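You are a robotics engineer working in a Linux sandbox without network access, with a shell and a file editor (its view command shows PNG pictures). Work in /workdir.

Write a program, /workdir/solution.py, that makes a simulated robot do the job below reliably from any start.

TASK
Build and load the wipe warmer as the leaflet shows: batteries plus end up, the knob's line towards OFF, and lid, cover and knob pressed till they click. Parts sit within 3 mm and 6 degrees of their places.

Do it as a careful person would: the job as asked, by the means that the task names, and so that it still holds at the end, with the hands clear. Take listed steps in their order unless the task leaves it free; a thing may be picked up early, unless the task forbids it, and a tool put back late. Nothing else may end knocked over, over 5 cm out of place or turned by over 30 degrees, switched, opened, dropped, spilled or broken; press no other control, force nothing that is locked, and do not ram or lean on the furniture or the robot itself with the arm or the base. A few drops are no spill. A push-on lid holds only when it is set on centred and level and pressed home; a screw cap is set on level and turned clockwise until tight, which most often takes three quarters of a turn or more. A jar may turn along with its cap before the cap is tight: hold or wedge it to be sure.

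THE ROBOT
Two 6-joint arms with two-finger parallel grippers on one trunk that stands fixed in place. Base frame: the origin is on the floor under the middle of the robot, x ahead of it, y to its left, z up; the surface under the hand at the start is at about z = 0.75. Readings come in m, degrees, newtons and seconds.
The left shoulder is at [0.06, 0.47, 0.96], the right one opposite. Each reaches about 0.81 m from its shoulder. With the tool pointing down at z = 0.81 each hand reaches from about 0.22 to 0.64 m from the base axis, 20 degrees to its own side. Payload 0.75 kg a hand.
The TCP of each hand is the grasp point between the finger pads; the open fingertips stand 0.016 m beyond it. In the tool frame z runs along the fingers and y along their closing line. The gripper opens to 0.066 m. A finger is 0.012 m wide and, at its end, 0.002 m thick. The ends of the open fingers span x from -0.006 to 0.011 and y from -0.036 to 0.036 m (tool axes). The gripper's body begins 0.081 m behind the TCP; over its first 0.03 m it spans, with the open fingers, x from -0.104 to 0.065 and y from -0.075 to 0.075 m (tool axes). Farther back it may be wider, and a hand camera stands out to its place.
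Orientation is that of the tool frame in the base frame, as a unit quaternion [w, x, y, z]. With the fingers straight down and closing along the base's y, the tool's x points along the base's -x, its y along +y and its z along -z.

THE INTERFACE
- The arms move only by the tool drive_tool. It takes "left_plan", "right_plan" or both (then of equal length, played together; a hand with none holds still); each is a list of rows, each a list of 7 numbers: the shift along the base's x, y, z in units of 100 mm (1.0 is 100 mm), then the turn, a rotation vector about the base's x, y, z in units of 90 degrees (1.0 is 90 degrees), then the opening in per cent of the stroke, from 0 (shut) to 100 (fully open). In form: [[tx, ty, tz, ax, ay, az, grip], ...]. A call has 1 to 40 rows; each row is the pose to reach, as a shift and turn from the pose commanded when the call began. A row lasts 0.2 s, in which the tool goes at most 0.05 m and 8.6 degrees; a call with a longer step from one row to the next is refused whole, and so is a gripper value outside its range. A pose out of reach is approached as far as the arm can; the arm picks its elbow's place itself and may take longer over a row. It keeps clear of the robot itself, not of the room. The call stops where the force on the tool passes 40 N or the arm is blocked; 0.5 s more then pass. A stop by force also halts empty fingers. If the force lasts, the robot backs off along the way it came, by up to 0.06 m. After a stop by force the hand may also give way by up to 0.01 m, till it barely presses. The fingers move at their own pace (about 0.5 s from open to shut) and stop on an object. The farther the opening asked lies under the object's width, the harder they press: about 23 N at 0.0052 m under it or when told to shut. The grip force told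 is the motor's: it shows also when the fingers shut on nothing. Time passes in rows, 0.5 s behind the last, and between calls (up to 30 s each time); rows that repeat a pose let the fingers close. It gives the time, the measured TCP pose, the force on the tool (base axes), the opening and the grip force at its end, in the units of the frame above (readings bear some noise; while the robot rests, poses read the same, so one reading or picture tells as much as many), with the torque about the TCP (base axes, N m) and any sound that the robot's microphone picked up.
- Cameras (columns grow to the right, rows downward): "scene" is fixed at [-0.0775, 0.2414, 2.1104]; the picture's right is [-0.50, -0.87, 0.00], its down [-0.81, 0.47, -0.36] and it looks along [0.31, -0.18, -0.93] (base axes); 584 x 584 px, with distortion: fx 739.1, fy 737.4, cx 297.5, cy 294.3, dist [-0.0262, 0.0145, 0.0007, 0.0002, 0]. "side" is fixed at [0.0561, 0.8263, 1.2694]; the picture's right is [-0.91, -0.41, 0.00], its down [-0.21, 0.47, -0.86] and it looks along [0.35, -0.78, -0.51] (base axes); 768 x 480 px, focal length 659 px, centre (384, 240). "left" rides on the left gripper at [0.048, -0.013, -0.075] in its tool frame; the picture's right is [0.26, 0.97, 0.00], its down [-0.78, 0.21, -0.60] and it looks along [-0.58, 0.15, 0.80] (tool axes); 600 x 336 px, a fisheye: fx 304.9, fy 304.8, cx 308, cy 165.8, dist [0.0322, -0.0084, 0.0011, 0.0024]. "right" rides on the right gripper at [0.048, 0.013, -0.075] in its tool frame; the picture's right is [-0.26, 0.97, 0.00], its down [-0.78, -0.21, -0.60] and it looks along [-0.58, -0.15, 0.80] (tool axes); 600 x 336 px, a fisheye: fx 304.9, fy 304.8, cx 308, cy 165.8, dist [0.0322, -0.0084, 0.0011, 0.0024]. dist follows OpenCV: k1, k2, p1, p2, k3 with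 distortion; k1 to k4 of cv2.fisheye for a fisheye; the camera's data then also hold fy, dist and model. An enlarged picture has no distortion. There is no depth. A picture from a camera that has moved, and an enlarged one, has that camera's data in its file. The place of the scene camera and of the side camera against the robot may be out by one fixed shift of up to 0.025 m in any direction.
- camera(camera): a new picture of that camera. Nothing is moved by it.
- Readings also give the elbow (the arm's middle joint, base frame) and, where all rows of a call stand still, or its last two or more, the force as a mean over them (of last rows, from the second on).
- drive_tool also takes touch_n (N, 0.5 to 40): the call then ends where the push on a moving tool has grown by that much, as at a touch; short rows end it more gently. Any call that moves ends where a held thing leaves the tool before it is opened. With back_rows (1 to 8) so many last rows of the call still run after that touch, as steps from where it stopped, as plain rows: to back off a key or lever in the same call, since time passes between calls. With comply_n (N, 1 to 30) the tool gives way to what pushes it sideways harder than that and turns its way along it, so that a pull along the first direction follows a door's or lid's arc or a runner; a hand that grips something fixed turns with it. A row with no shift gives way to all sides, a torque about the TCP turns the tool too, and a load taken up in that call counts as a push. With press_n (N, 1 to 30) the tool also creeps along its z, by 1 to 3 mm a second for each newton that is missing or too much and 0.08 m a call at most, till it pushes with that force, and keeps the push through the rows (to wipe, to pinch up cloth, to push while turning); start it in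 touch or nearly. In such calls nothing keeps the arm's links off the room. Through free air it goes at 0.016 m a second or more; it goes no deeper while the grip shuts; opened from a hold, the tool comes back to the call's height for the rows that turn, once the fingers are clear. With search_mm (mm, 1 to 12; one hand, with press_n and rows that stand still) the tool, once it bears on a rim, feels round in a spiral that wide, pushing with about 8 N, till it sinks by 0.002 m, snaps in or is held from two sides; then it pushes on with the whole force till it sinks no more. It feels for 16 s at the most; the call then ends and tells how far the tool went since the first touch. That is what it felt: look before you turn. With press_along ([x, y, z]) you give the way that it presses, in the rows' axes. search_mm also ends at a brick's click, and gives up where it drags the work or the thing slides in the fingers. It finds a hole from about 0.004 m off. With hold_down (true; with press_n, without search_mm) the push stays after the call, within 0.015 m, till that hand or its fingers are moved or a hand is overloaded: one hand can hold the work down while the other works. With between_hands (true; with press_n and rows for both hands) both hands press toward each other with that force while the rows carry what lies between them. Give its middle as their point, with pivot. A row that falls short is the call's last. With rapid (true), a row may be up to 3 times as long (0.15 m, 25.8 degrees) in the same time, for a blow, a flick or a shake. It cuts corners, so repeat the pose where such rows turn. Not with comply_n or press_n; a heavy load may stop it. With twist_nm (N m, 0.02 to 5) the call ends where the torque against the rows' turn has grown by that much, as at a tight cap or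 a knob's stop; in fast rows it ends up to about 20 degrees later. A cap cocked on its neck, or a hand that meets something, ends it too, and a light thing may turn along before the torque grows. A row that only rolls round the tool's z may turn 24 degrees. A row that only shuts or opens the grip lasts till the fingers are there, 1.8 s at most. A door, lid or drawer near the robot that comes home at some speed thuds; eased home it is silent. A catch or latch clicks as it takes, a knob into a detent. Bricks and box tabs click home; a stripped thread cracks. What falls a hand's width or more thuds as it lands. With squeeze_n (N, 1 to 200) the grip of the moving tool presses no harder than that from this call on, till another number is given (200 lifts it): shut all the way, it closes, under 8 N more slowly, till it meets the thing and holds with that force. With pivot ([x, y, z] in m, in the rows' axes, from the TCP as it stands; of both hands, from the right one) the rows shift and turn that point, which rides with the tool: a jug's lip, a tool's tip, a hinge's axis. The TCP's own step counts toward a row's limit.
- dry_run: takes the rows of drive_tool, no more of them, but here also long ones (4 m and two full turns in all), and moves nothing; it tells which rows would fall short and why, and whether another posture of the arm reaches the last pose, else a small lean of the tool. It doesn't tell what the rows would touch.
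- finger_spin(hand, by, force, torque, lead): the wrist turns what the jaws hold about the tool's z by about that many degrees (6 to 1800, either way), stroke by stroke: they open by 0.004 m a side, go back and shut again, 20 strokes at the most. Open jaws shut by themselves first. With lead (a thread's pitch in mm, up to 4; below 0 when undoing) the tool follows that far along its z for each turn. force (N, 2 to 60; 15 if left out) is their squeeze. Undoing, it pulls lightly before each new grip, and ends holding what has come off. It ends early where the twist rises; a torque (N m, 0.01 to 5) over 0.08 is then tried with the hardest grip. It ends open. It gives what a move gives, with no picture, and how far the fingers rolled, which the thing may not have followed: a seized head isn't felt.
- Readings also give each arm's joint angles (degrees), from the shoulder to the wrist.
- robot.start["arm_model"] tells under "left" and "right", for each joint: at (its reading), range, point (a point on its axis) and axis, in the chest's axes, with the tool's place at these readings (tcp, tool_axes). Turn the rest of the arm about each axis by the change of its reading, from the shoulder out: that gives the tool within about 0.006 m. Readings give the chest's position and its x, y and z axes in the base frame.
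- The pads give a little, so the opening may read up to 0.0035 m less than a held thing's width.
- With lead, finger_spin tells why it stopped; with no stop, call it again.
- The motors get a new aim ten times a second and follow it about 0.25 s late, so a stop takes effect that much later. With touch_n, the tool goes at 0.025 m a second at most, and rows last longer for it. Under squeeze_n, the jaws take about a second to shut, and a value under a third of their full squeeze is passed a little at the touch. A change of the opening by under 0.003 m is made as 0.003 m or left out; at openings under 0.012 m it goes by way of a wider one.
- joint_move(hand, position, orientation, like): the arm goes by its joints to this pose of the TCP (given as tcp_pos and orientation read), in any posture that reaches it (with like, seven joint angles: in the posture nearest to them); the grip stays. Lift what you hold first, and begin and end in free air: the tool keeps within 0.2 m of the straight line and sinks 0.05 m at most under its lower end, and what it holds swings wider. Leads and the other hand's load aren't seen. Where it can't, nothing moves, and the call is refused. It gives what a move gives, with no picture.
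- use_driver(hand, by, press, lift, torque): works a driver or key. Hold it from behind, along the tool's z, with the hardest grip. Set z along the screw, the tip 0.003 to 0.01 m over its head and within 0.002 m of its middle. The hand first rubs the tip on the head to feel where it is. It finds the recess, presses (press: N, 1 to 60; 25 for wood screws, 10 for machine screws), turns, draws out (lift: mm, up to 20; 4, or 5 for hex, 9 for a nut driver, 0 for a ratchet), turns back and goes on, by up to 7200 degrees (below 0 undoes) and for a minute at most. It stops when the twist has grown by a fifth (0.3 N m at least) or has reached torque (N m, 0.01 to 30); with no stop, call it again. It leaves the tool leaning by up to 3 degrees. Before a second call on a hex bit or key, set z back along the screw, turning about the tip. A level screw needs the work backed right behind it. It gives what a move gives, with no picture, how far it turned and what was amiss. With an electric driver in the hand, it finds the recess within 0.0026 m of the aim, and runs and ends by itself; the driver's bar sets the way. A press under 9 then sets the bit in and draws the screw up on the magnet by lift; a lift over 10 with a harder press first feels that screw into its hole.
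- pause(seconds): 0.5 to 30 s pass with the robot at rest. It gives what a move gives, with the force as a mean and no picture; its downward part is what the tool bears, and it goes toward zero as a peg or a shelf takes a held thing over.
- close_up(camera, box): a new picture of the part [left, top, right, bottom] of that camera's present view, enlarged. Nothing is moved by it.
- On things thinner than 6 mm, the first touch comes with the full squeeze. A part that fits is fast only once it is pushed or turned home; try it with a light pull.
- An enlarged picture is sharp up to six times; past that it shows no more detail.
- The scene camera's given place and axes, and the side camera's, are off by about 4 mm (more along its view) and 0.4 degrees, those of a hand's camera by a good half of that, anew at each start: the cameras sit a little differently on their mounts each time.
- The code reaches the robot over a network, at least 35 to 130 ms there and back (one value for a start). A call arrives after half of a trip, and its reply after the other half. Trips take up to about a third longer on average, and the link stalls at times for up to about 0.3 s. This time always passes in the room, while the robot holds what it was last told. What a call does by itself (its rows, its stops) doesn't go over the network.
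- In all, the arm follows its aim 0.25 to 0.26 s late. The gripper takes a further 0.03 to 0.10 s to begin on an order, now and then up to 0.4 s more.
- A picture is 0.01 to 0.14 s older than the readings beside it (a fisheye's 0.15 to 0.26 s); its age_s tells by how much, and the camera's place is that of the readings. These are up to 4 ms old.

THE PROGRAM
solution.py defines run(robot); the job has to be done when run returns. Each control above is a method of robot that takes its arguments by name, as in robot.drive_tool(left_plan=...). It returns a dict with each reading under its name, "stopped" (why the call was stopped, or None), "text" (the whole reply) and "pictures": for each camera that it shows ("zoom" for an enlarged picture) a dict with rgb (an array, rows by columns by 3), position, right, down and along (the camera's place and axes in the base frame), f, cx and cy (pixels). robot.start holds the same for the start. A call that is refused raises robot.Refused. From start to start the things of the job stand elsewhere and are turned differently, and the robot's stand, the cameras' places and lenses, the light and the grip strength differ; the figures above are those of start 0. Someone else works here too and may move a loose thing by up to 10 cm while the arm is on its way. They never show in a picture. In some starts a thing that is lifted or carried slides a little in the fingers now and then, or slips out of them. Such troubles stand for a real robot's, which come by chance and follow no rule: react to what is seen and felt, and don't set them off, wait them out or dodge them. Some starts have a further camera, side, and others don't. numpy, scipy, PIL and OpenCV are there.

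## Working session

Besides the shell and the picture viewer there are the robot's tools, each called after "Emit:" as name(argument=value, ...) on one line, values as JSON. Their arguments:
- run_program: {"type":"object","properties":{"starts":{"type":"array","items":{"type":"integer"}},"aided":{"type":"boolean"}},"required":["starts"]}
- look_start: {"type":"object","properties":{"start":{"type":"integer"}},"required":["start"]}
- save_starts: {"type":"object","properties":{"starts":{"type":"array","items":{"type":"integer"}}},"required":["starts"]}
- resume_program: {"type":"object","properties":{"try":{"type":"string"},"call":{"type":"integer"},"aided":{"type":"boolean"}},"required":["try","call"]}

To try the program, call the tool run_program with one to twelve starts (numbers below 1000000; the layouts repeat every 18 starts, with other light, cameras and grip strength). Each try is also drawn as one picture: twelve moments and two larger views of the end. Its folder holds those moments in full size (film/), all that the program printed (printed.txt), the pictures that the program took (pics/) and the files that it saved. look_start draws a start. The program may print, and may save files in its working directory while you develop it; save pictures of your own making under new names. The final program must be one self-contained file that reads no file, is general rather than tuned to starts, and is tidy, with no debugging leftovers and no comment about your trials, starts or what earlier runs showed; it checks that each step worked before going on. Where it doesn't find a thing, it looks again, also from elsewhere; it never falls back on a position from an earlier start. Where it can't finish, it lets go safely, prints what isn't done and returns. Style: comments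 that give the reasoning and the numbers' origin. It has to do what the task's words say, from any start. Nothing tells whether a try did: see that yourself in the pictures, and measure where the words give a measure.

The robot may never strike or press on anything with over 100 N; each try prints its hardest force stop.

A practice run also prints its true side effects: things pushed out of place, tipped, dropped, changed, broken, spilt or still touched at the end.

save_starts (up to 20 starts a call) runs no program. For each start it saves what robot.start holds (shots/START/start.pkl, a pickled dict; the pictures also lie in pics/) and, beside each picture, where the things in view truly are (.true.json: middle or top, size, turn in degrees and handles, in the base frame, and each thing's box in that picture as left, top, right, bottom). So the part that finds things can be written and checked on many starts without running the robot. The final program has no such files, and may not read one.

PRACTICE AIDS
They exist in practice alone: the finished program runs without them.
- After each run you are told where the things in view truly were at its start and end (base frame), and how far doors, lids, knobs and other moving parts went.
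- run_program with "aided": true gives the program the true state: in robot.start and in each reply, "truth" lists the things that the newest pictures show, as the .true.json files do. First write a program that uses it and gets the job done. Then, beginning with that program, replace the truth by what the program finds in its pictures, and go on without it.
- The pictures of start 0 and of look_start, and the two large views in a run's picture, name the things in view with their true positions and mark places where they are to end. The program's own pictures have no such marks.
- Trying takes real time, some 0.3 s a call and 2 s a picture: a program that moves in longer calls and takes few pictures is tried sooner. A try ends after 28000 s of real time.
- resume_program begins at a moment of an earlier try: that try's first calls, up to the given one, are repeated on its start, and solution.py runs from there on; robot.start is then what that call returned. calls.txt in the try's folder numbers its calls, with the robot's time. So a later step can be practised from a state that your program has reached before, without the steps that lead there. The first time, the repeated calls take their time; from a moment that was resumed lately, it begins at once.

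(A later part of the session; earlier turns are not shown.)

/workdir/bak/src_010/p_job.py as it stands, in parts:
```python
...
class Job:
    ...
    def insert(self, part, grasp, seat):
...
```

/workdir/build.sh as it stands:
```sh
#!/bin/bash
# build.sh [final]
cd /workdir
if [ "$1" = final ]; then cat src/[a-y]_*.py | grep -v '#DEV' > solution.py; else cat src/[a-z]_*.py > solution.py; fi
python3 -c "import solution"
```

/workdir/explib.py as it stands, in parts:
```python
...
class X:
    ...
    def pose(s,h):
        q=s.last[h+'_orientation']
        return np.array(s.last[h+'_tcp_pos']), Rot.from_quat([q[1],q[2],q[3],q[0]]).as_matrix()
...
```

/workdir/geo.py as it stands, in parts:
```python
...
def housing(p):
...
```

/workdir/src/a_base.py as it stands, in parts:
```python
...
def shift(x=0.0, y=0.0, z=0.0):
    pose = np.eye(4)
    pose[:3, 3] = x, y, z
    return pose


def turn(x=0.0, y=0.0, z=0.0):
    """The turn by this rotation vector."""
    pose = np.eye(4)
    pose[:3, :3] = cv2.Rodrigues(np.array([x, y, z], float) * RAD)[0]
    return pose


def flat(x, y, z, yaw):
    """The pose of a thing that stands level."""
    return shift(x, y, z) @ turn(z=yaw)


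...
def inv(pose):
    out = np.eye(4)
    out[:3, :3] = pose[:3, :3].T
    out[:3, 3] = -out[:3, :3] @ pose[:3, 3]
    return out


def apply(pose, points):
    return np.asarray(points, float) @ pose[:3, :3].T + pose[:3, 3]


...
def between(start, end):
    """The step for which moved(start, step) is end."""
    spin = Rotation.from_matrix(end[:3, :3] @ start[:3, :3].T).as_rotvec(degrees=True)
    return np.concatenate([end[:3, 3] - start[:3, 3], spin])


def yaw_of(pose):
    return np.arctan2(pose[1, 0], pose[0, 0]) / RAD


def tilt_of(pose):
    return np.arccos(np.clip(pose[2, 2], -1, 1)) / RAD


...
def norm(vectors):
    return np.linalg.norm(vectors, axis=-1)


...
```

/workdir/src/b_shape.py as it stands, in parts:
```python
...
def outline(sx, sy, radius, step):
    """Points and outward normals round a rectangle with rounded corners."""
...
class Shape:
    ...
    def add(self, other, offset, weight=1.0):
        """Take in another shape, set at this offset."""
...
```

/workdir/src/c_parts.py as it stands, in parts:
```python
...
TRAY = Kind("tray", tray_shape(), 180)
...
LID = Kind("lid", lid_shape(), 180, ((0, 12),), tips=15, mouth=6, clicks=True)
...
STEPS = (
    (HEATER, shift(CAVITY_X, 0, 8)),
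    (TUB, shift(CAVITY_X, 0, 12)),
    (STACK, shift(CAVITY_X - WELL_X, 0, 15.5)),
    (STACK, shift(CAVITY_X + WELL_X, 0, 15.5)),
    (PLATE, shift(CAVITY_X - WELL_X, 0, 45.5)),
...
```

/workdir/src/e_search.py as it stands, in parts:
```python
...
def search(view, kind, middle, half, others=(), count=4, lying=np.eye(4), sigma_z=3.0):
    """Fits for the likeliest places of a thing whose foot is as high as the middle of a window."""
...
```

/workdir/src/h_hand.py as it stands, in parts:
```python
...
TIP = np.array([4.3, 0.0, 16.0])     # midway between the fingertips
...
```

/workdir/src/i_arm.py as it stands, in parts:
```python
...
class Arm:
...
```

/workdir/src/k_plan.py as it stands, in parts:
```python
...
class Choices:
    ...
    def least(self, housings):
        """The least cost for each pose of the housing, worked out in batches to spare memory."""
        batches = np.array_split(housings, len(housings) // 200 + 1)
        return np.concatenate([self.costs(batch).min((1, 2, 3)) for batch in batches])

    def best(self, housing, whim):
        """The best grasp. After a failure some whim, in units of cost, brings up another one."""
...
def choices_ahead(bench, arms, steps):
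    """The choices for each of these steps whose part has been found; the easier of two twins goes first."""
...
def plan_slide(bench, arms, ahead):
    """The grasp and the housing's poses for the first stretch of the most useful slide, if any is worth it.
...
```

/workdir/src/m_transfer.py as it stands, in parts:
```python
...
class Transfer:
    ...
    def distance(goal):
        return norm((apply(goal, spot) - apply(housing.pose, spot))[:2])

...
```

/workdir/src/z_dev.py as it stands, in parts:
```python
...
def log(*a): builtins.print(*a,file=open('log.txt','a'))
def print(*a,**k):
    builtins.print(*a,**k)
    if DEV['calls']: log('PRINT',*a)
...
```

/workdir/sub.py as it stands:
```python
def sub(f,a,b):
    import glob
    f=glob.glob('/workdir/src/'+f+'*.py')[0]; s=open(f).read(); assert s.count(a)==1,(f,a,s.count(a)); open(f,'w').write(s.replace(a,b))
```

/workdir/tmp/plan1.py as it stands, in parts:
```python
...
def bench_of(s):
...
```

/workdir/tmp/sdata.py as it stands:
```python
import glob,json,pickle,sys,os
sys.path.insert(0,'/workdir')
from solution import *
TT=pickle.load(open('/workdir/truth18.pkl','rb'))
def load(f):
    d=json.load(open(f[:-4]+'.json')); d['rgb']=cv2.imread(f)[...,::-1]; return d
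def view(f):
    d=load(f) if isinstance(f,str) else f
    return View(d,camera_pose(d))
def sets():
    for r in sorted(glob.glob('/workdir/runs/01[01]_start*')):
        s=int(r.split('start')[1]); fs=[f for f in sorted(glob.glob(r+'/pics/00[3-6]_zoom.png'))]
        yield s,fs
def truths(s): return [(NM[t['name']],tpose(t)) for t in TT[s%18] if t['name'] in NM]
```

View /workdir/tmp/k.png

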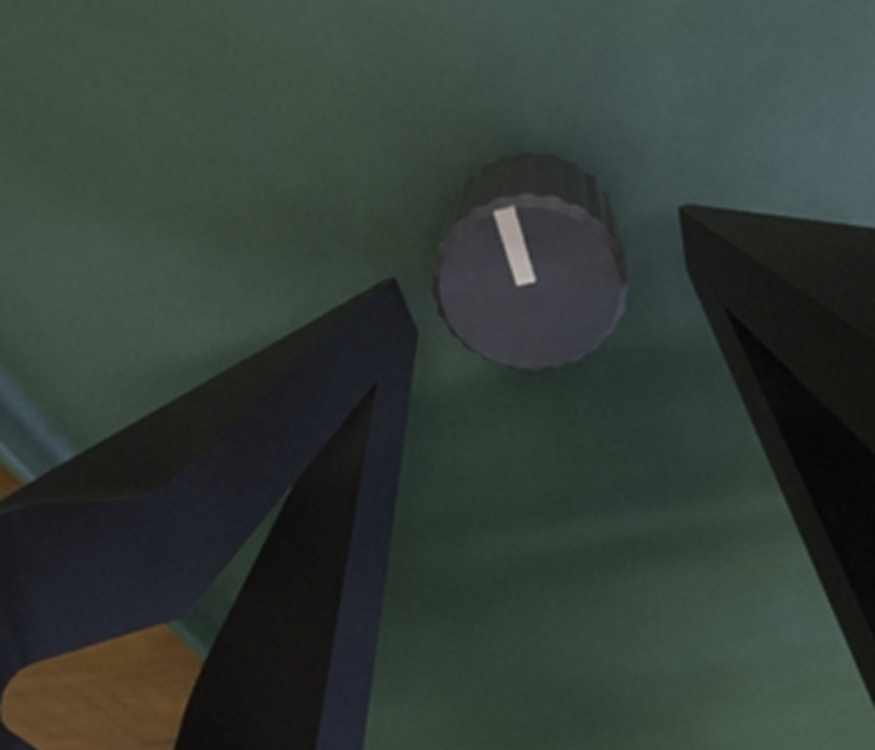

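```bash
cd /workdir && for f in runs/01[4-8]*/log.txt runs/02[02]*/log.txt; do awk -v f=$f '/=====/{h=$0; l=$(NF-1); w=(l*100)%500!=0} / held /{if(w){print f, h, "->", $0; w=0}}' $f; done | cut -c1-200; ls -t tmp/*.py | head -30; grep -h '=====' runs/01[4-8]*/log.txt runs/022*/log.txt | awk '{c=$(NF-2); if(c>3.5) print}' | cut -d' ' -f3- | sort | uniq | head -60
```

```text
runs/014_start56/log.txt c282 521s ===== lid right 4.56 20.59 12 -> c291 547s v118 held 0.81 180.23 [ 0.3 -0.9 -0.7 3. 0.3 -1.6] 11.10
runs/015_start82/log.txt c197 408s ===== lid right 5.17 20.59 12 -> c205 430s v071 held 0.79 178.48 [-0. -1. -0.9 3.1 0.2 -2. ] 11.20
runs/015_start84/log.txt c127 282s ===== wipe stack left 4.15 15.79 53 -> c136 319s v047 held 0.93 115.86 [ 0.1 -0. -0.6 -0.2 1. 0.2] 52.20
runs/018_start109/log.txt c101 226s ===== wipe stack left 3.00 7.07 53 -> c109 256s v039 held 0.98 94.07 [ 0. -0.4 -0.2 -0.1 -0.2 0.4] 52.20
runs/018_start112/log.txt c129 289s ===== wipe stack left 4.83 20.59 53 -> c139 329s v047 held 0.93 111.23 [ 0.6 1.2 1.5 -3.4 0.5 1.5] 51.60
runs/022_start118/log.txt c194 408s ===== lid right 5.10 20.59 12 -> c202 434s v070 held 0.80 176.69 [-0.1 -0.9 -0.4 3.8 -0. -1.4] 11.20
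runs/022_start118/log.txt c221 490s ===== lid right 4.96 20.59 12 -> c229 534s v080 held 0.81 187.88 [ 0.1 -0.9 -0.2 3.6 -0.2 -1.4] 11.20
runs/022_start118/log.txt c246 584s ===== lid right 4.96 20.59 12 -> c254 626s v088 held 0.79 181.31 [-1. -0.9 -1.5 3.4 -0.2 -1.5] 11.20
runs/022_start118/log.txt c273 680s ===== lid right 4.96 20.59 12 -> c282 728s v098 held 0.82 186.20 [ 0.3 -0.7 -0.2 3.3 0.6 -1.3] 11.20
runs/022_start118/log.txt c299 776s ===== lid right 4.96 20.59 12 -> c307 823s v106 held 0.79 179.13 [-0.7 -0.9 -1.3 3.1 -0.1 -1.7] 11.20
runs/022_start120/log.txt c139 328s ===== wipe stack left 3.36 11.17 53 -> c147 357s v051 held 0.95 114.89 [-0.7 -0.3 -1.2 -0. 0.6 0.2] 52.60
tmp/knobdir.py
tmp/fing3.py
tmp/case.py
tmp/hunts.py
tmp/tub.py
tmp/knob2.py
tmp/knob.py
tmp/plan1.py
tmp/s2.py
tmp/s1.py
tmp/col.py
tmp/sdata.py
tmp/plan0.py
tmp/leaf.py
tmp/fit2.py
tmp/fing2.py
tmp/fing.py
tmp/p8.py
tmp/fit7.py
tmp/plot7.py
tmp/cal2.py
tmp/cal.py
tmp/ba.py
tmp/ov.py
tmp/fit1.py
tmp/rect.py
===== battery left 3.89 20.00 26
===== battery left inf 50.18 26
===== lid right 3.63 20.00 12
===== lid right 4.56 20.59 12
===== lid right 4.96 20.59 12
===== lid right 5.10 20.59 12
===== lid right 5.17 20.59 12
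===== lid right 5.40 25.00 12
===== press plate left inf 50.18 22
===== press plate right 6.16 30.00 44
===== press plate right 6.71 30.00 44
===== wipe stack left 4.15 15.79 53
===== wipe stack left 4.41 25.00 53
===== wipe stack left 4.83 20.59 53
===== wipe stack left inf 50.18 53
```

```bash
cd /workdir && cat tmp/plan1.py
```

```text
from sdata import *
import time
st=pickle.load(open('/workdir/shots/0/start.pkl','rb'))
class R: start=st
def bench_of(s):
    b=Bench(R); T=truths(s)
    if s==6: T.append((TRAY,flat(486,267,750,-99)))
    for k,p in T:
        if k is HOUSING: b.housing.pose=p
        else: (b.trays if k is TRAY else b.leaflets if k is LEAFLET else b.parts).append(Thing(k,p))
    if not b.leaflets:
        m=(b.trays[0].pose+b.trays[1].pose)/2; b.leaflets=[Thing(LEAFLET,flat(*m[:3,3],yaw_of(m))@shift(y=165))]
    return b
if __name__=='__main__':
  arms=[Arm(R,'left'),Arm(R,'right')]
  for s in list(range(18))[int(sys.argv[1])::2]:
    b=bench_of(s); o=[]
    for n,(kind,seat) in enumerate(STEPS):
        for _ in range(5):
            t=time.time(); ahead=choices_ahead(b,arms,STEPS[n:]); c=[a.least(b.housing.pose[None])[0] for a in ahead]
            plan=(max(c) if kind is LID else c[0])>2.5 and plan_slide(b,arms,ahead)
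            if not plan: break
            g,path=plan; o.append('<%s %s L%d %s n%d %.0fs>'%(g.arm.side[0],apply(g.pose,TIP)[:2].round().astype(int),180-tilt_of(g.pose)+.5,between(b.housing.pose,path[-1])[[0,1,5]].round().astype(int),len(path),time.time()-t)); b.housing.pose=path[-1]
        g=ahead[0].best(b.housing.pose,0); o.append('%s%d:%.1f'%(g.arm.side[0],180-tilt_of(g.pose)+.5,g.cost))
        b.parts.remove(ahead[0].part); b.housing.kind.shape.add(kind.shape,seat[:3,3])
    print(s,' '.join(' '.join(o).split()),flush=True)
```

```bash
cd /workdir/tmp && export OMP_NUM_THREADS=1 && (python3 plan1.py 0 > p0.txt & python3 plan1.py 1 > p1.txt; wait); sort -n p0.txt p1.txt
```

```text
0 l0:0.0 l0:0.0 l0:0.7 l0:0.8 r0:0.2 r0:0.5 <l [75 19] L15 [-30 -30 -15] n3 7s> r0:0.1 r5:0.5 r10:1.0 r5:0.5 r0:0.2
1 <r [-3 54] L0 [-110 -20 0] n8 12s> l0:0.4 l0:0.5 l7:3.2 l0:1.0 r0:0.2 r0:0.2 r0:0.1 r5:0.6 r0:0.4 r0:0.3 r10:1.8
2 l0:0.1 l0:0.1 l0:0.8 l0:0.8 r10:1.2 <l [75 20] L0 [-20 -40 130] n36 8s> r15:2.0 r20:2.9 r10:1.0 r5:0.5 r5:0.3 r15:3.6
3 l0:0.3 l0:0.3 <l [75 20] L0 [-60 -10 20] n5 8s> l0:1.1 l0:1.0 r0:0.2 r0:0.3 r0:0.1 r10:1.0 r5:0.5 r5:0.4 r15:3.1
4 l20:2.4 l20:2.5 l15:2.5 <r [ -3 -52] L0 [-30 -20 -10] n3 12s> l21:5.4 r0:0.2 r0:0.2 r0:0.1 r5:0.6 r10:1.1 r5:0.7 r0:0.2
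5 <r [75 21] L15 [-100 20 -30] n7 7s> l5:0.3 l5:0.3 l0:0.8 l10:1.9 r10:1.5 r0:0.3 r5:0.5 r0:0.3 r0:0.3 r0:0.2 r0:0.3
6 <r [ -3 -54] L0 [-100 10 20] n6 11s> l0:0.1 l0:0.1 l0:0.7 l5:1.1 r10:1.2 r0:0.3 r0:0.4 r0:0.3 r0:0.4 r0:0.3 r0:0.4
7 l5:0.2 l0:0.0 l0:0.7 l0:0.8 r5:0.8 <l [75 20] L0 [ 10 -140 -50] n12 11s> r0:0.2 r0:0.1 r10:1.2 r15:2.1 r15:2.0 r5:0.5
8 l0:0.1 l0:0.1 l0:0.8 l0:0.8 r10:1.8 <l [75 20] L0 [-10 -90 100] n29 10s> r10:1.0 r15:2.3 r0:0.3 r0:0.3 r0:0.1 r5:1.2
9 l0:0.0 l0:0.0 l0:0.7 l0:0.7 r0:0.4 r15:2.4 <l [75 19] L15 [ -10 -100 -35] n9 10s> r0:0.2 r10:1.4 r15:2.3 r15:2.4 r5:0.7
10 l0:0.2 l0:0.2 l5:1.5 l0:0.8 <l [ -3 -52] L0 [ -20 -110 0] n8 8s> r25:5.2 r10:1.5 r20:3.7 r0:0.3 r0:0.3 r0:0.1 r5:1.1
11 <l [-73 -54] L0 [-110 0 30] n8 11s> l0:0.1 l0:0.1 l0:0.8 l5:1.3 r5:0.9 r0:0.3 r0:0.2 r0:0.3 r0:0.3 r0:0.2 r0:0.3
12 l5:0.4 l5:0.4 l0:0.8 <l [-3 52] L0 [-50 -50 0] n5 11s> l11:3.2 r0:0.2 r0:0.2 r0:0.0 r5:0.6 r10:1.1 r5:0.5 r0:0.2
13 l5:0.4 l5:0.4 l0:0.8 l15:2.6 r15:2.2 r0:0.3 r10:0.9 r0:0.3 r0:0.3 r0:0.2 r0:0.2
14 <r [ -4 -54] L15 [-140 10 0] n8 9s> l5:0.3 l5:2.1 l0:0.8 l15:2.4 r10:1.5 r0:0.3 r5:0.5 r0:0.3 r0:0.3 r0:0.2 r0:0.3
15 l0:0.2 l0:0.2 l0:0.9 l0:0.9 r10:0.8 r5:0.5 r5:0.5 r5:0.9 r15:1.8 r10:0.9 r0:0.2
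16 l0:0.2 l0:0.2 l0:0.9 l0:1.0 r10:0.8 r10:0.9 r10:0.6 r10:1.7 r20:2.9 r15:1.7 r5:0.3
17 l0:0.1 l0:0.1 l0:0.8 l0:0.9 <l [-73 52] L0 [ -60 -110 0] n7 11s> r10:1.2 r0:0.2 r5:0.3 r0:0.3 r0:0.3 r0:0.1 r0:0.2
```

```bash
cd /workdir && python3 - <<'E'
from sub import sub
sub('k_',"LEANS = np.array(list(product(range(-50, 51, 5), (-5, 0, 5))))","LEANS = np.array(list(product(range(-50, 51, 5), (0,))))")
E
./build.sh; cd tmp; export OMP_NUM_THREADS=1 && (python3 plan1.py 0 > p0.txt & python3 plan1.py 1 > p1.txt; wait); sort -n p0.txt p1.txt
```

```text
0 l0:0.0 l0:0.0 l0:0.7 l0:0.8 r0:0.2 r0:0.5 <l [75 19] L15 [-30 -30 -15] n3 3s> r0:0.1 r5:0.5 r10:1.0 r5:0.5 r0:0.2
1 <l [75 20] L0 [-70 -20 65] n17 6s> l5:0.3 l5:0.3 l10:1.7 l0:0.8 r5:0.4 r0:0.2 r0:0.1 r0:0.3 r0:0.3 r0:0.1 r0:1.1
2 l0:0.1 l0:0.1 l0:0.8 l0:0.8 r10:1.2 <l [75 20] L0 [-20 -40 130] n36 4s> r15:2.0 r20:2.9 r10:1.0 r5:0.5 r5:0.3 r15:3.6
3 l0:0.3 l0:0.3 <l [75 20] L0 [-60 -10 20] n5 4s> l0:1.1 l0:1.0 r0:0.2 r0:0.3 r0:0.1 r10:1.0 r5:0.5 r5:0.4 r15:3.1
4 l20:2.4 l20:2.5 l15:2.5 <r [ -3 -52] L0 [-20 0 -5] n1 6s> l20:4.0 r0:0.2 r0:0.3 r0:0.1 r10:1.2 r15:2.0 r15:2.0 r5:0.6
5 <r [75 21] L15 [-100 20 -30] n7 3s> l5:0.3 l5:0.3 l0:0.8 l10:1.9 r10:1.5 r0:0.3 r5:0.5 r0:0.3 r0:0.3 r0:0.2 r0:0.3
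6 <r [ -3 -54] L0 [-100 10 20] n6 5s> l0:0.1 l0:0.1 l0:0.7 l5:1.1 r10:1.2 r0:0.3 r0:0.4 r0:0.3 r0:0.4 r0:0.3 r0:0.4
7 l5:0.2 l0:0.0 l0:0.7 l0:0.8 r5:0.8 <l [75 20] L0 [ 10 -140 -50] n12 5s> r0:0.2 r0:0.1 r10:1.2 r15:2.1 r15:2.0 r5:0.5
8 l0:0.1 l0:0.1 l0:0.8 l0:0.8 r10:1.8 <l [75 20] L0 [-10 -90 100] n29 5s> r10:1.0 r15:2.3 r0:0.3 r0:0.3 r0:0.1 r5:1.2
9 l0:0.0 l0:0.0 l0:0.7 l0:0.7 r0:0.4 r15:2.4 <l [75 19] L15 [ -10 -100 -35] n9 5s> r0:0.2 r10:1.4 r15:2.3 r15:2.4 r5:0.7
10 l0:0.2 l0:0.2 l5:1.5 l0:0.8 <l [ -3 -52] L0 [ -20 -110 0] n8 4s> r25:5.2 r10:1.5 r20:3.7 r0:0.3 r0:0.3 r0:0.1 r5:1.1
11 <l [-73 -54] L0 [-110 0 30] n8 5s> l0:0.1 l0:0.1 l0:0.8 l5:1.3 r5:0.9 r0:0.3 r0:0.2 r0:0.3 r0:0.3 r0:0.2 r0:0.3
12 l5:0.4 l5:0.4 l0:0.8 <r [-73 -52] L0 [-60 -60 15] n6 5s> l15:2.7 r0:0.2 r0:0.2 r0:0.1 r5:0.6 r10:1.1 r5:0.6 r0:0.2
13 l5:0.4 l5:0.4 l0:0.8 l15:2.6 r15:2.2 r0:0.3 r10:0.9 r0:0.3 r0:0.3 r0:0.2 r0:0.2
14 <r [ -4 -54] L15 [-140 10 0] n8 4s> l5:0.3 l5:2.2 l0:0.8 l15:2.4 r10:1.5 r0:0.3 r5:0.5 r0:0.3 r0:0.3 r0:0.2 r0:0.3
15 l0:0.2 l0:0.2 l0:0.9 l0:0.9 r10:0.8 r5:0.5 r5:0.5 r5:0.9 r15:1.8 r10:0.9 r0:0.2
16 l0:0.2 l0:0.2 l0:0.9 l0:1.0 r10:0.8 r10:0.9 r10:0.6 r10:1.7 r20:2.9 r15:1.7 r5:0.3
17 l0:0.1 l0:0.1 l0:0.8 l0:0.9 <l [-73 52] L0 [ -60 -110 0] n7 5s> r10:1.2 r0:0.2 r5:0.3 r0:0.3 r0:0.3 r0:0.1 r0:0.2
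```

```bash
cd /workdir/tmp && cat sdata.py | head -30; cat > lay.py <<'E'
from plan1 import *
for s in range(18):
    b=bench_of(s); L,Rr=sorted(b.trays,key=lambda t:-t.pose[1,3])
    mid=(L.pose[:3,3]+Rr.pose[:3,3])/2; d=L.pose[:3,3]-Rr.pose[:3,3]; yaw=np.degrees(np.arctan2(d[1],d[0]))-90
    F=flat(*mid,yaw)
    print(s,mid[:2].round(),round(yaw,1),round(norm(d)),'H',(inv(F)@b.housing.pose)[:2,3].round(),round(yaw_of(inv(F)@b.housing.pose)),' '.join('%s%s/%d'%(p.kind.name.split()[-1][:3],(inv(F)@p.pose)[:2,3].round().astype(int),yaw_of(inv(F)@p.pose)) for p in b.parts[:4]))
E
python3 lay.py
```

```text
import glob,json,pickle,sys,os
sys.path.insert(0,'/workdir')
from solution import *
TT=pickle.load(open('/workdir/truth18.pkl','rb'))
def load(f):
    d=json.load(open(f[:-4]+'.json')); d['rgb']=cv2.imread(f)[...,::-1]; return d
def view(f):
    d=load(f) if isinstance(f,str) else f
    return View(d,camera_pose(d))
def sets():
    for r in sorted(glob.glob('/workdir/runs/01[01]_start*')):
        s=int(r.split('start')[1]); fs=[f for f in sorted(glob.glob(r+'/pics/00[3-6]_zoom.png'))]
        yield s,fs
def truths(s): return [(NM[t['name']],tpose(t)) for t in TT[s%18] if t['name'] in NM]
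0 [395.  30.] -5.0 569 H [-15. -26.] 11 pla[-71 333]/-87 tub[ 49 334]/94 sta[-68 200]/-87 pla[ -75 -369]/-92
1 [382.  14.] 1.2 611 H [30.  2.] 107 pla[-69 357]/-91 tub[ 71 353]/-91 sta[-72 225]/-91 pla[ -75 -389]/-93
2 [466.  94.] 11.8 610 H [-13. -22.] 26 pla[-72 354]/-88 tub[ 69 356]/-88 sta[-70 221]/-88 pla[ -66 -395]/-87
3 [366.  54.] 5.5 573 H [ 7. -6.] 108 pla[-71 334]/-88 tub[ 69 337]/-88 sta[-68 203]/-88 pla[ -69 -376]/-89
4 [467. -72.] -13.2 640 H [-28.   2.] 21 pla[-68 373]/-92 tub[ 72 366]/-92 sta[-74 241]/-92 pla[ -75 -402]/-93
5 [464. -51.] -10.2 579 H [19.  1.] -59 pla[-70 339]/-89 tub[ 69 340]/-89 sta[-69 207]/-89 pla[ -69 -378]/-89
6 [430. -38.] -10.4 620 H [28.  1.] -121 pla[-71 358]/-88 tub[ 69 362]/-88 sta[-67 226]/-88 pla[ -73 -397]/-91
7 [384. 105.] 11.5 635 H [-34.  30.] 49 pla[-71 367]/-89 tub[ 70 369]/-89 sta[-69 235]/-89 pla[ -67 -407]/-88
8 [437. 126.] 9.1 621 H [-30. -16.] 79 pla[-71 358]/-88 tub[ 68 363]/-88 sta[-67 226]/-88 pla[ -68 -401]/-89
9 [414.  84.] 11.6 634 H [-30.  -3.] 36 pla[-71 366]/-89 tub[ 70 368]/-89 sta[-69 234]/-89 pla[ -70 -405]/-90
10 [476.  96.] 7.3 599 H [-15.  13.] -179 pla[-70 349]/-89 tub[ 70 350]/-89 sta[-69 217]/-89 pla[ -68 -389]/-89
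11 [428. -32.] -10.2 635 H [38.  4.] -112 pla[-71 366]/-88 tub[ 69 369]/-88 sta[-68 234]/-88 pla[ -73 -403]/-91
12 [441. -61.] -9.4 649 H [-3. 67.] -16 pla[-72 372]/-88 tub[ 68 376]/-88 sta[-68 240]/-88 pla[ -72 -410]/-91
13 [426. -44.] -7.5 617 H [-23.   9.] -86 pla[-72 357]/-87 tub[ 69 361]/-87 sta[-66 224]/-87 pla[ -71 -397]/-90
14 [490. -42.] -11.1 584 H [38.  3.] -87 pla[-68 345]/-91 tub[ 69 368]/174 sta[-73 212]/-91 pla[ -73 -378]/-91
15 [384. -13.] -6.6 648 H [-14.  35.] -31 pla[-71 372]/-88 tub[ 69 375]/-88 sta[-67 240]/-88 pla[ -72 -411]/-90
16 [410.  14.] -2.2 572 H [-8.  4.] -30 pla[-72 333]/-87 tub[ 68 339]/-87 sta[-67 202]/-87 pla[ -62 -380]/-85
17 [435.  58.] 7.8 631 H [-19.  45.] -86 pla[-72 364]/-87 tub[ 68 368]/-87 sta[-67 231]/-87 pla[ -66 -407]/-86
```

```bash
cd /workdir/tmp && cat > plan2.py <<'E'
from plan1 import *
def synth(k):
    rng=np.random.default_rng(k)
    while True:
        b=bench_of(int(rng.integers(18))); L,Rr=sorted(b.trays,key=lambda t:-t.pose[1,3])
        mid=(L.pose[:3,3]+Rr.pose[:3,3])/2; d=L.pose[:3,3]-Rr.pose[:3,3]; F=flat(*mid,np.degrees(np.arctan2(d[1],d[0]))-90)
        G=turn(z=rng.uniform(-13.5,13.5))@shift(rng.uniform(365,495),rng.uniform(-10,65),mid[2]); e=(rng.uniform(565,650)-norm(d))/2
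        for t in b.trays+b.parts:
            own=inv(F)@t.pose; t.pose=G@shift(y=e*np.sign(own[1,3]))@own
        for t in b.leaflets: t.pose=G@inv(F)@t.pose
        b.housing.pose=G@flat(rng.uniform(-40,40),rng.uniform(-40,60),0,rng.uniform(-180,180))
        rim=apply(b.housing.pose,np.insert(outline(226,116,0,5)[0],2,5,axis=1))
        if min(TRAY.shape.distance(apply(inv(t.pose),rim)).min() for t in b.trays)>15: return b,G
if __name__=='__main__':
  arms=[Arm(R,'left'),Arm(R,'right')]
  for s in eval(sys.argv[1]):
    b,G=synth(s); o=[]; worst=0; head='%s H%s/%d'%(G[:2,3].round(),b.housing.pose[:2,3].round(),yaw_of(b.housing.pose)); ns=0
    for n,(kind,seat) in enumerate(STEPS):
        for left in (4,3,2,1,0):
            ahead=choices_ahead(b,arms,STEPS[n:]); c=[a.least(b.housing.pose[None])[0] for a in ahead]
            plan=left and (max(c) if kind is LID else c[0])>2.5 and plan_slide(b,arms,ahead,*([0] if plan_slide.__code__.co_argcount>3 else []))
            if not plan: break
            ns+=1
            g,path=plan; o.append('<%s %s L%d %s>'%(g.arm.side[0],apply(g.pose,TIP)[:2].round().astype(int),180-tilt_of(g.pose)+.5,between(b.housing.pose,path[-1])[[0,1,5]].round().astype(int))); b.housing.pose=path[-1]
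        g=ahead[0].best(b.housing.pose,0); o.append('%s%d:%.1f'%(g.arm.side[0],180-tilt_of(g.pose)+.5,g.cost)); worst=max(worst,g.cost)
        b.parts.remove(ahead[0].part); b.housing.kind.shape.add(kind.shape,seat[:3,3])
    print('%.1f'%worst,'n%d'%ns,s,head,' '.join(' '.join(o).split()),flush=True)
E
export OMP_NUM_THREADS=1; (python3 plan2.py 'range(0,50)' > p0.txt & python3 plan2.py 'range(50,100)' > p1.txt; wait); sort -gr p0.txt p1.txt | head -24; cat p0.txt p1.txt | cut -d' ' -f2 | sort | uniq -c
```

```text
Still running in the background as job /tmp/bash_jobs.1000/4bcd265ed401 (pid 7029).
```

```bash
cat /tmp/bash_jobs.1000/4bcd265ed401/stdout /tmp/bash_jobs.1000/4bcd265ed401/stderr | cut -c1-260
```

```text
10.1 n1 76 [432. 146.] H[413. 158.]/-178 l0:0.1 l0:0.1 l0:0.8 l0:0.8 <l [75 20] L0 [ -10 -100 15]> r40:10.1 r20:3.4 r35:8.5 r5:0.6 r0:0.4 r0:0.2 r10:1.6
7.0 n1 50 [421. 131.] H[438.  99.]/29 l0:0.0 l0:0.3 l0:0.7 l0:0.7 r15:2.0 <l [75 20] L0 [-60 -50 -25]> r10:1.4 r10:0.7 l10:1.5 l20:2.7 r30:7.0 r15:2.6
6.8 n1 54 [471. 122.] H[448.  94.]/108 l5:0.4 l5:0.4 <l [75 20] L0 [-10 -80 80]> l20:3.6 l10:1.5 r30:6.8 r15:2.2 r25:5.0 r0:0.4 r0:0.4 r0:0.1 r5:1.3
6.5 n1 78 [414. 136.] H[420. 135.]/-52 l0:0.3 l0:0.2 l0:0.9 l0:1.0 <l [75 20] L0 [-100 -50 -20]> r30:6.5 r15:2.1 r25:4.9 r5:0.5 r5:0.9 r5:0.4 r0:0.2
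5.2 n1 68 [440. 110.] H[460.  86.]/18 l0:0.0 l0:0.0 l0:0.7 l0:0.8 <l [75 19] L15 [ -50 -100 -10]> r0:0.2 r5:0.5 r5:0.4 r20:2.7 r25:4.1 r25:5.2 r10:2.1
5.1 n1 34 [490.  63.] H[511.  41.]/133 <l [75 20] L0 [-80 -40 50]> l15:2.1 l15:2.1 l20:4.8 l10:1.6 r25:5.1 r10:1.2 r20:2.6 r0:0.3 r0:0.3 r0:0.1 r5:1.3
4.6 n1 4 [419. 133.] H[407. 170.]/-175 l0:0.1 l0:0.1 l0:0.8 l0:0.8 <l [ -3 -52] L0 [ -30 -140 5]> r20:4.6 r10:1.0 r15:2.1 r0:0.3 r0:0.3 r0:0.1 r5:1.3
4.6 n1 13 [462.  88.] H[494. 115.]/-169 l5:0.5 l5:0.7 <l [75 20] L0 [ -80 -110 0]> l15:2.6 l5:1.2 r25:4.6 r10:1.0 r20:2.6 r0:0.3 r0:0.3 r0:0.1 r0:1.0
4.4 n1 35 [488.  51.] H[448.  58.]/145 <l [75 20] L0 [-30 -60 35]> l15:1.6 l15:1.7 l20:4.4 l10:1.5 r20:3.7 r5:0.8 r15:1.6 r0:0.3 r0:0.3 r0:0.1 r5:1.4
4.4 n1 11 [432. 111.] H[448. 101.]/-118 l0:0.0 l0:0.0 l0:0.7 l0:0.7 <l [-73 -52] L0 [-110 -50 45]> r20:4.4 r10:1.0 r20:2.4 r0:0.3 r5:0.5 r0:0.1 r0:0.2
4.3 n1 79 [ 474. -104.] H[446. -91.]/-56 <r [75 20] L0 [-70 30 -45]> l10:0.7 l10:1.0 l0:0.9 l20:4.3 r5:0.7 r0:0.3 r0:0.2 r0:0.3 r0:0.3 r0:0.2 r0:0.3
4.2 n1 77 [470.  19.] H[440.  17.]/130 <l [75 20] L0 [-30 -10 45]> l15:1.4 l15:1.9 l20:4.2 l5:1.1 r20:2.9 r5:0.9 r15:1.4 r0:0.4 r0:0.3 r0:0.1 r5:1.8
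4.2 n1 62 [462.  66.] H[494.  81.]/141 <l [75 20] L0 [-80 -80 50]> l10:0.9 l10:1.1 l15:2.7 l5:1.3 r20:4.2 r10:1.0 r20:2.6 r0:0.3 r0:0.3 r0:0.1 r0:1.0
3.9 n1 61 [443. 101.] H[475. 165.]/168 l0:0.2 l0:0.2 l5:1.4 l0:0.9 <l [75 20] L0 [ -70 -160 20]> r20:3.9 r5:0.8 r15:1.9 r0:0.3 r0:0.3 r0:0.1 r0:1.1
3.9 n1 46 [400. -43.] H[372. -14.]/87 l15:1.9 l15:2.2 <r [-73 52] L0 [-70 -20 -10]> l20:3.9 l0:0.8 r0:0.3 r5:0.5 r0:0.2 r5:0.5 r0:0.6 r0:0.4 r5:1.0
3.8 n1 91 [460. 102.] H[494.  97.]/152 <l [75 21] L15 [ -70 -110 40]> l15:2.3 l15:1.7 l20:3.7 l10:1.8 r20:3.8 r5:0.8 r20:2.5 r0:0.3 r0:0.3 r0:0.1 r0:0.9
3.7 n1 94 [456.  56.] H[434.  69.]/147 l5:1.1 l5:1.4 <l [75 21] L15 [-30 -90 40]> l20:3.7 l10:1.7 r15:2.4 r0:0.4 r10:0.8 r0:0.3 r0:0.3 r0:0.1 r0:1.1
3.7 n1 88 [448.  85.] H[421.  59.]/-61 l0:0.2 l0:0.2 l0:0.9 l0:0.9 <r [75 21] L15 [-60 -30 -20]> r20:3.7 r5:0.7 r15:2.2 r0:0.3 r0:0.4 r0:0.2 r0:0.2
3.7 n1 63 [374. 117.] H[349. 108.]/-63 l10:0.7 l0:0.2 l0:0.9 l0:1.0 <l [75 20] L0 [-60 -40 -10]> r20:3.7 r5:0.8 r15:2.4 r0:0.3 r0:0.4 r0:0.2 r0:0.2
3.7 n1 51 [397. -29.] H[378.  13.]/78 l5:0.5 l5:0.6 <r [-73 52] L0 [-70 -50 -5]> l20:3.7 l0:0.9 r0:0.4 r0:0.4 r0:0.2 r5:0.6 r0:0.7 r0:0.5 r5:1.0
3.6 n1 8 [385. 140.] H[375. 142.]/-32 l10:0.7 l0:0.2 l0:0.9 l0:0.9 <l [75 20] L0 [-80 -80 -45]> r20:3.6 r5:0.7 r20:2.6 r0:0.3 r0:0.4 r0:0.2 r0:0.2
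3.6 n0 39 [382.  20.] H[406.  -4.]/-96 l0:0.1 l0:0.2 l0:0.8 l5:1.4 r20:3.6 r5:0.7 r20:3.0 r0:0.3 r0:0.3 r0:0.2 r0:0.3
3.5 n1 56 [490. -68.] H[474. -43.]/-63 <r [75 21] L15 [-80 0 -40]> l5:0.5 l10:1.0 l0:0.8 l20:3.5 r10:1.5 r0:0.3 r5:0.5 r0:0.3 r0:0.4 r0:0.2 r0:0.3
3.4 n1 9 [446.   4.] H[484.  46.]/144 <l [75 20] L0 [-90 -40 30]> l10:0.8 l10:0.9 l15:3.4 l5:1.0 r15:2.0 r5:0.5 r10:0.9 r0:0.3 r0:0.3 r0:0.1 r5:1.6
      6 n0
     92 n1
      2 n2
```

```bash
cd /workdir && cat > tmp/seatstats.py <<'E'
import sys,glob,re,collections,numpy as np
np.set_printoptions(precision=1,suppress=True,linewidth=200)
D=collections.defaultdict(list);Sx=collections.defaultdict(list);Hp=collections.defaultdict(list)
for pat in sys.argv[1:]:
  for f in sorted(glob.glob(f'runs/{pat}*/log.txt')):
    last=None
    for l in open(f):
        w=l.split()
        if len(w)<4 or '!!' in l: continue
        if w[2]=='=====': k=re.match(r'(.*) (left|right)',' '.join(w[3:])).group(1); last=None
        if w[2] in('down','tamp'): last=float(w[3])
        if w[2]=='hop': Hp[k].append([float(x) for x in re.search(r'\[([^\]]*)\]',l).group(1).split()])
        if w[3]=='sits':
            if last is not None: D[k].append(last)
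            last=None
            Sx[k].append([float(w[4])]+[float(x) for x in re.search(r'\[([^\]]*)\]',l).group(1).split()])
for k in D:
    print(k,'felt',np.sort(D[k])[[0,1,len(D[k])//2,-4,-3,-2,-1]]); s=np.array(Sx[k]); print('   sits min',s.min(0),'max',s.max(0),'sd',s.std(0), 'minscore %.2f'%s[:,0].min())
    h=np.array(Hp[k]); print('   hop mean',h.mean(0),'sd',h.std(0),np.histogram(h[:,2],[-20,-7,-5,-4,-3,-2,-1,0,1,20])[0])
E
python3 tmp/seatstats.py 014 015 018 022
```

```text
heater plate felt [-0.2 -0.2  0.4  1.3  1.4  1.4  2.1]
   sits min [ 0.9 -0.4 -1.  -1.1 -0.6 -0.6 -0.3] max [1.  0.8 0.8 0.3 0.9 0.6 0.7] sd [0.  0.3 0.5 0.3 0.4 0.3 0.2] minscore 0.86
   hop mean [ 0.1  0.4 -7.6] sd [0.6 0.4 1.5] [19 15  0  0  0  0  0  0  0]
twin tub felt [-1.8 -0.8  0.2  0.9  0.9  1.1  1.1]
   sits min [ 0.8 -0.9 -1.4 -0.7 -1.8 -1.2 -0.9] max [0.9 0.7 0.9 2.5 1.3 1.4 0.5] sd [0.  0.4 0.6 0.6 0.6 0.5 0.2] minscore 0.75
   hop mean [ 0.   0.2 -6.5] sd [0.5 0.4 1.1] [10 21  2  1  0  0  0  0  0]
wipe stack felt [-1.9 -1.4  0.1  1.   1.   1.5  2.2]
   sits min [ 0.9 -1.5 -2.2 -2.4 -0.4 -0.7 -0.9] max [1.  2.3 2.1 0.7 0.2 0.3 0.8] sd [0.  0.9 1.1 0.6 0.1 0.2 0.3] minscore 0.86
   hop mean [-0.   0.3 -6.6] sd [0.7 0.7 1.3] [16 51  0  0  1  0  0  0  0]
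press plate felt [-0.9 -0.7  0.4  2.2  2.8  4.9  7.1]
   sits min [ 0.8 -0.7 -1.1 -2.3 -1.  -0.8 -0.4] max [1.  2.  2.1 1.4 2.6 1.3 0.7] sd [0.  0.5 0.6 0.7 0.5 0.4 0.2] minscore 0.82
   hop mean [-0.2  0.3 -6.7] sd [0.8 0.8 1.7] [34 26  7  1  2  2  0  0  0]
lid felt [0.6 0.7 1.5 2.  2.1 2.1 3. ]
   sits min [ 0.8 -1.8 -0.7  0.3 -0.9 -0.9 -0.7] max [1.  0.9 0.8 2.1 0.5 1.  0.6] sd [0.  0.5 0.3 0.3 0.5 0.4 0.4] minscore 0.85
   hop mean [ 0.  -0.4 -4. ] sd [0.4 0.6 1. ] [ 0  1 24  8  3  2  1  0  0]
battery felt [-1.8 -1.6 -0.7  0.   0.1  0.3  0.8]
   sits min [ 0.  -0.2 -0.5 -3.  -0.5 -0.2  0. ] max [1.  1.9 1.7 0.  0.2 0.7 0.1] sd [0.2 0.5 0.6 0.7 0.1 0.2 0. ] minscore 0.04
   hop mean [-0.1  0.  -6. ] sd [0.6 0.7 1.5] [12 44  4  1  1  3  0  0  0]
battery cover felt [-0.3  0.1  0.6  2.9  2.9  2.9  3. ]
   sits min [ 0.9 -0.8 -0.6 -2.1 -1.6 -0.9 -0.6] max [ 1.   1.2  1.7 -0.3  0.5  0.7  0.8] sd [0.  0.5 0.7 0.5 0.5 0.4 0.3] minscore 0.92
   hop mean [ 0.1 -0.4 -3.8] sd [0.5 0.6 1.4] [ 0 15  3  5 13  4  0  0  0]
knob felt [0.1 0.9 1.6 2.5 2.5 2.5 3.4]
   sits min [ 0.8 -1.  -0.8 -0.2 -0.5 -0.5 -2.9] max [1.  0.5 0.4 3.6 0.3 0.2 3. ] sd [0.  0.4 0.3 0.6 0.2 0.2 1.4] minscore 0.80
   hop mean [ 0.1  0.2 -4.2] sd [0.7 0.6 2.5] [ 3 23  1  0  1 14  3  1  0]
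```

```bash
cd /workdir && for f in runs/01[458]*/log.txt runs/022*/log.txt; do grep -v '!!' $f | awk -v f=$f '/=====/{k=$4; buf=""} {buf=buf "\n" $0} k=="press" && $3=="down" && $4>2.1 {p=1} /sits|PRINT/{if(p) print f, buf; p=0}' | cut -c1-150 | grep -v ' far \| part '; done
```

```text
runs/015_start82/log.txt 
c173 361s ===== press plate right 2.05 15.00 44
c182 384s v063 held 0.81 131.03 [ 0.7 -0.6 -0.8 0.2 0.6 0.9] 43.40
c182 384s v064 hous 0.81 340.03 [-2. 0.2 -1. 0.1 -0. -0. ]
c184 387s v065 held 0.80 126.34 [ 0.4 -0.3 -1.2 0.5 0.9 -0.4] 43.40
c184 387s v066 hous 0.80 342.22 [ 0.3 -0.1 -0.1 0. -0. 0. ]
c186 392s hop 0 [ 1.4 0.7 -1.3] [-0.9 0.4 5.3] T[ -72.7 0.1 46. -180. 0. ] [-5.2 -1.3 48. -1. 9. ]
c190 399s hop 1 [-1.7 -1.6 -5. ] [-4.5 -7. 3.6] T[ -72.7 0.1 46. -180. 0. ] [-3. 0.4 46. 0. 7. ]
c191 400s down 2.18 [-3.8 -4.1 7. ] T[ -73.7 0.3 46. -180. 0. ] [-4.1 -0.4 46. 0. 1. ]
c197 408s v067 hous 0.81 560.74 [0.3 0.1 0.1 0.1 0.1 0. ]
c197 408s v068 sits 0.91 96.25 [ 2. 1.4 -0.1 -0.7 0.1 -0.2] T[ -73.7 0.3 46. -180. 0. ] [-4.2 -1.4 46. 0. 0. ]
runs/015_start83/log.txt 
c153 298s ===== press plate right 0.98 10.00 44
c162 325s v054 held 0.79 128.11 [ 0.1 -0.3 -0.3 -0.2 0.4 0. ] 43.20
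c162 325s v055 hous 0.82 217.54 [ 1.5 1.4 -3.5 -0.2 -0.1 -0.1]
c164 327s v056 held 0.78 126.11 [ 0.1 0.1 -0.2 -0.1 0.1 0. ] 43.20
c164 327s v057 hous 0.88 278.40 [ 0.6 0.3 1.1 -0.5 -0.1 0. ]
c170 337s hop 0 [-1.2 -0.5 -4.7] [-2.5 -4.1 3.2] T[-74. 0.3 46. 1. 10. ]
c171 339s down 4.91 [ 0. -3.6 9.8] T[-75. 0.3 46. 1. 10. ]
c172 340s push 6 [3.9 6.9 3.9] 43.20
c178 348s v058 hous 0.90 490.70 [ 0.2 -0.2 -0.1 0.2 -0.2 -0.1]
c178 348s v059 sits 0.98 103.19 [1.2 0.1 0.5 0. 1. 0.2] T[-74. 0.3 46. 0. 0. ]
runs/022_start118/log.txt 
c167 356s ===== press plate right 2.42 15.00 44
c175 377s v062 held 0.80 129.57 [ 0.8 -0.6 -0.8 -0.4 0.4 0.5] 43.30
c175 377s v063 hous 0.80 329.24 [-2.1 -0.5 -2.7 0.1 0.2 -0.1]
c177 381s v064 held 0.89 144.56 [ 0.9 -0.6 -1.9 0.6 1.3 -0.1] 43.30
c177 381s v065 hous 0.83 352.47 [ 0.2 0.5 1.3 0.1 -0.1 0.1]
c181 388s hop 0 [-0.1 -0.7 -1.9] [-4.2 -6.5 5. ]
c185 395s hop 1 [-0.9 -0.8 -2.9] [1. 1.3 4.3]
c186 397s down 7.07 [-4.3 -5.1 7.3]
c187 398s push 6 [5.6 7.6 3.7] 43.30
c188 400s push 12 [6.7 6.7 9. ] 43.30
c194 408s v066 hous 0.86 628.88 [ 0.4 0.2 0.2 -0.1 0. 0.1]
c194 408s v067 sits 0.94 121.88 [-0.7 0.8 -1.1 -1. -0.2 -0.3]
runs/022_start120/log.txt 
c161 379s ===== press plate right 0.17 0.00 22
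c172 410s v059 held 0.92 140.05 [ 0.6 0. -0.4 0.2 0.1 -0.2] 21.20
c172 410s v060 hous 0.88 387.26 [-1.6 -2.1 -0.4 -0.2 -0.2 0.1]
c174 412s v061 held 0.91 139.53 [-0.1 0. 0.1 -0.5 0.3 -0.1] 21.20
c174 412s v062 hous 0.90 331.40 [ 0.2 0.2 -0.1 0. 0. -0.1]
c176 416s hop 0 [-0. 1.4 -5.1] [-0.7 1. 3.9]
c177 418s down 4.63 [-1.8 -1.3 10. ]
c178 420s push 6 [1.1 3.2 7.5] 21.20
c179 421s push 12 [0.9 1. 9.7] 21.20
PRINT Press plate, attempt 1: the press plate sticks 5 mm over its seat
runs/022_start121/log.txt 
c122 258s ===== press plate right 2.19 15.00 44
c131 287s v045 held 0.82 129.74 [ 0.2 0.6 -0.9 -0.4 0.7 0. ] 43.30
c131 287s v046 hous 0.81 177.20 [ 1.7 -0.5 -1.7 0.1 0.1 0.2]
c133 290s v047 held 0.88 138.42 [-1.2 -0.5 -0. 0.3 -4.5 -0. ] 43.30
c133 290s v048 hous 0.85 229.23 [-0.4 -0.7 -0.8 -0.2 -0.2 0. ]
c136 296s hop 0 [-0.2 1.1 -4.8] [-5.7 -7. 2.9]
c137 297s down 2.82 [0.6 1. 8. ]
c143 304s v049 hous 0.89 462.47 [ 0.2 0.8 0.6 -0. -0.1 -0. ]
c143 304s v050 sits 0.96 102.52 [ 0.6 1.1 0.7 -0.1 1. 0.3]
```

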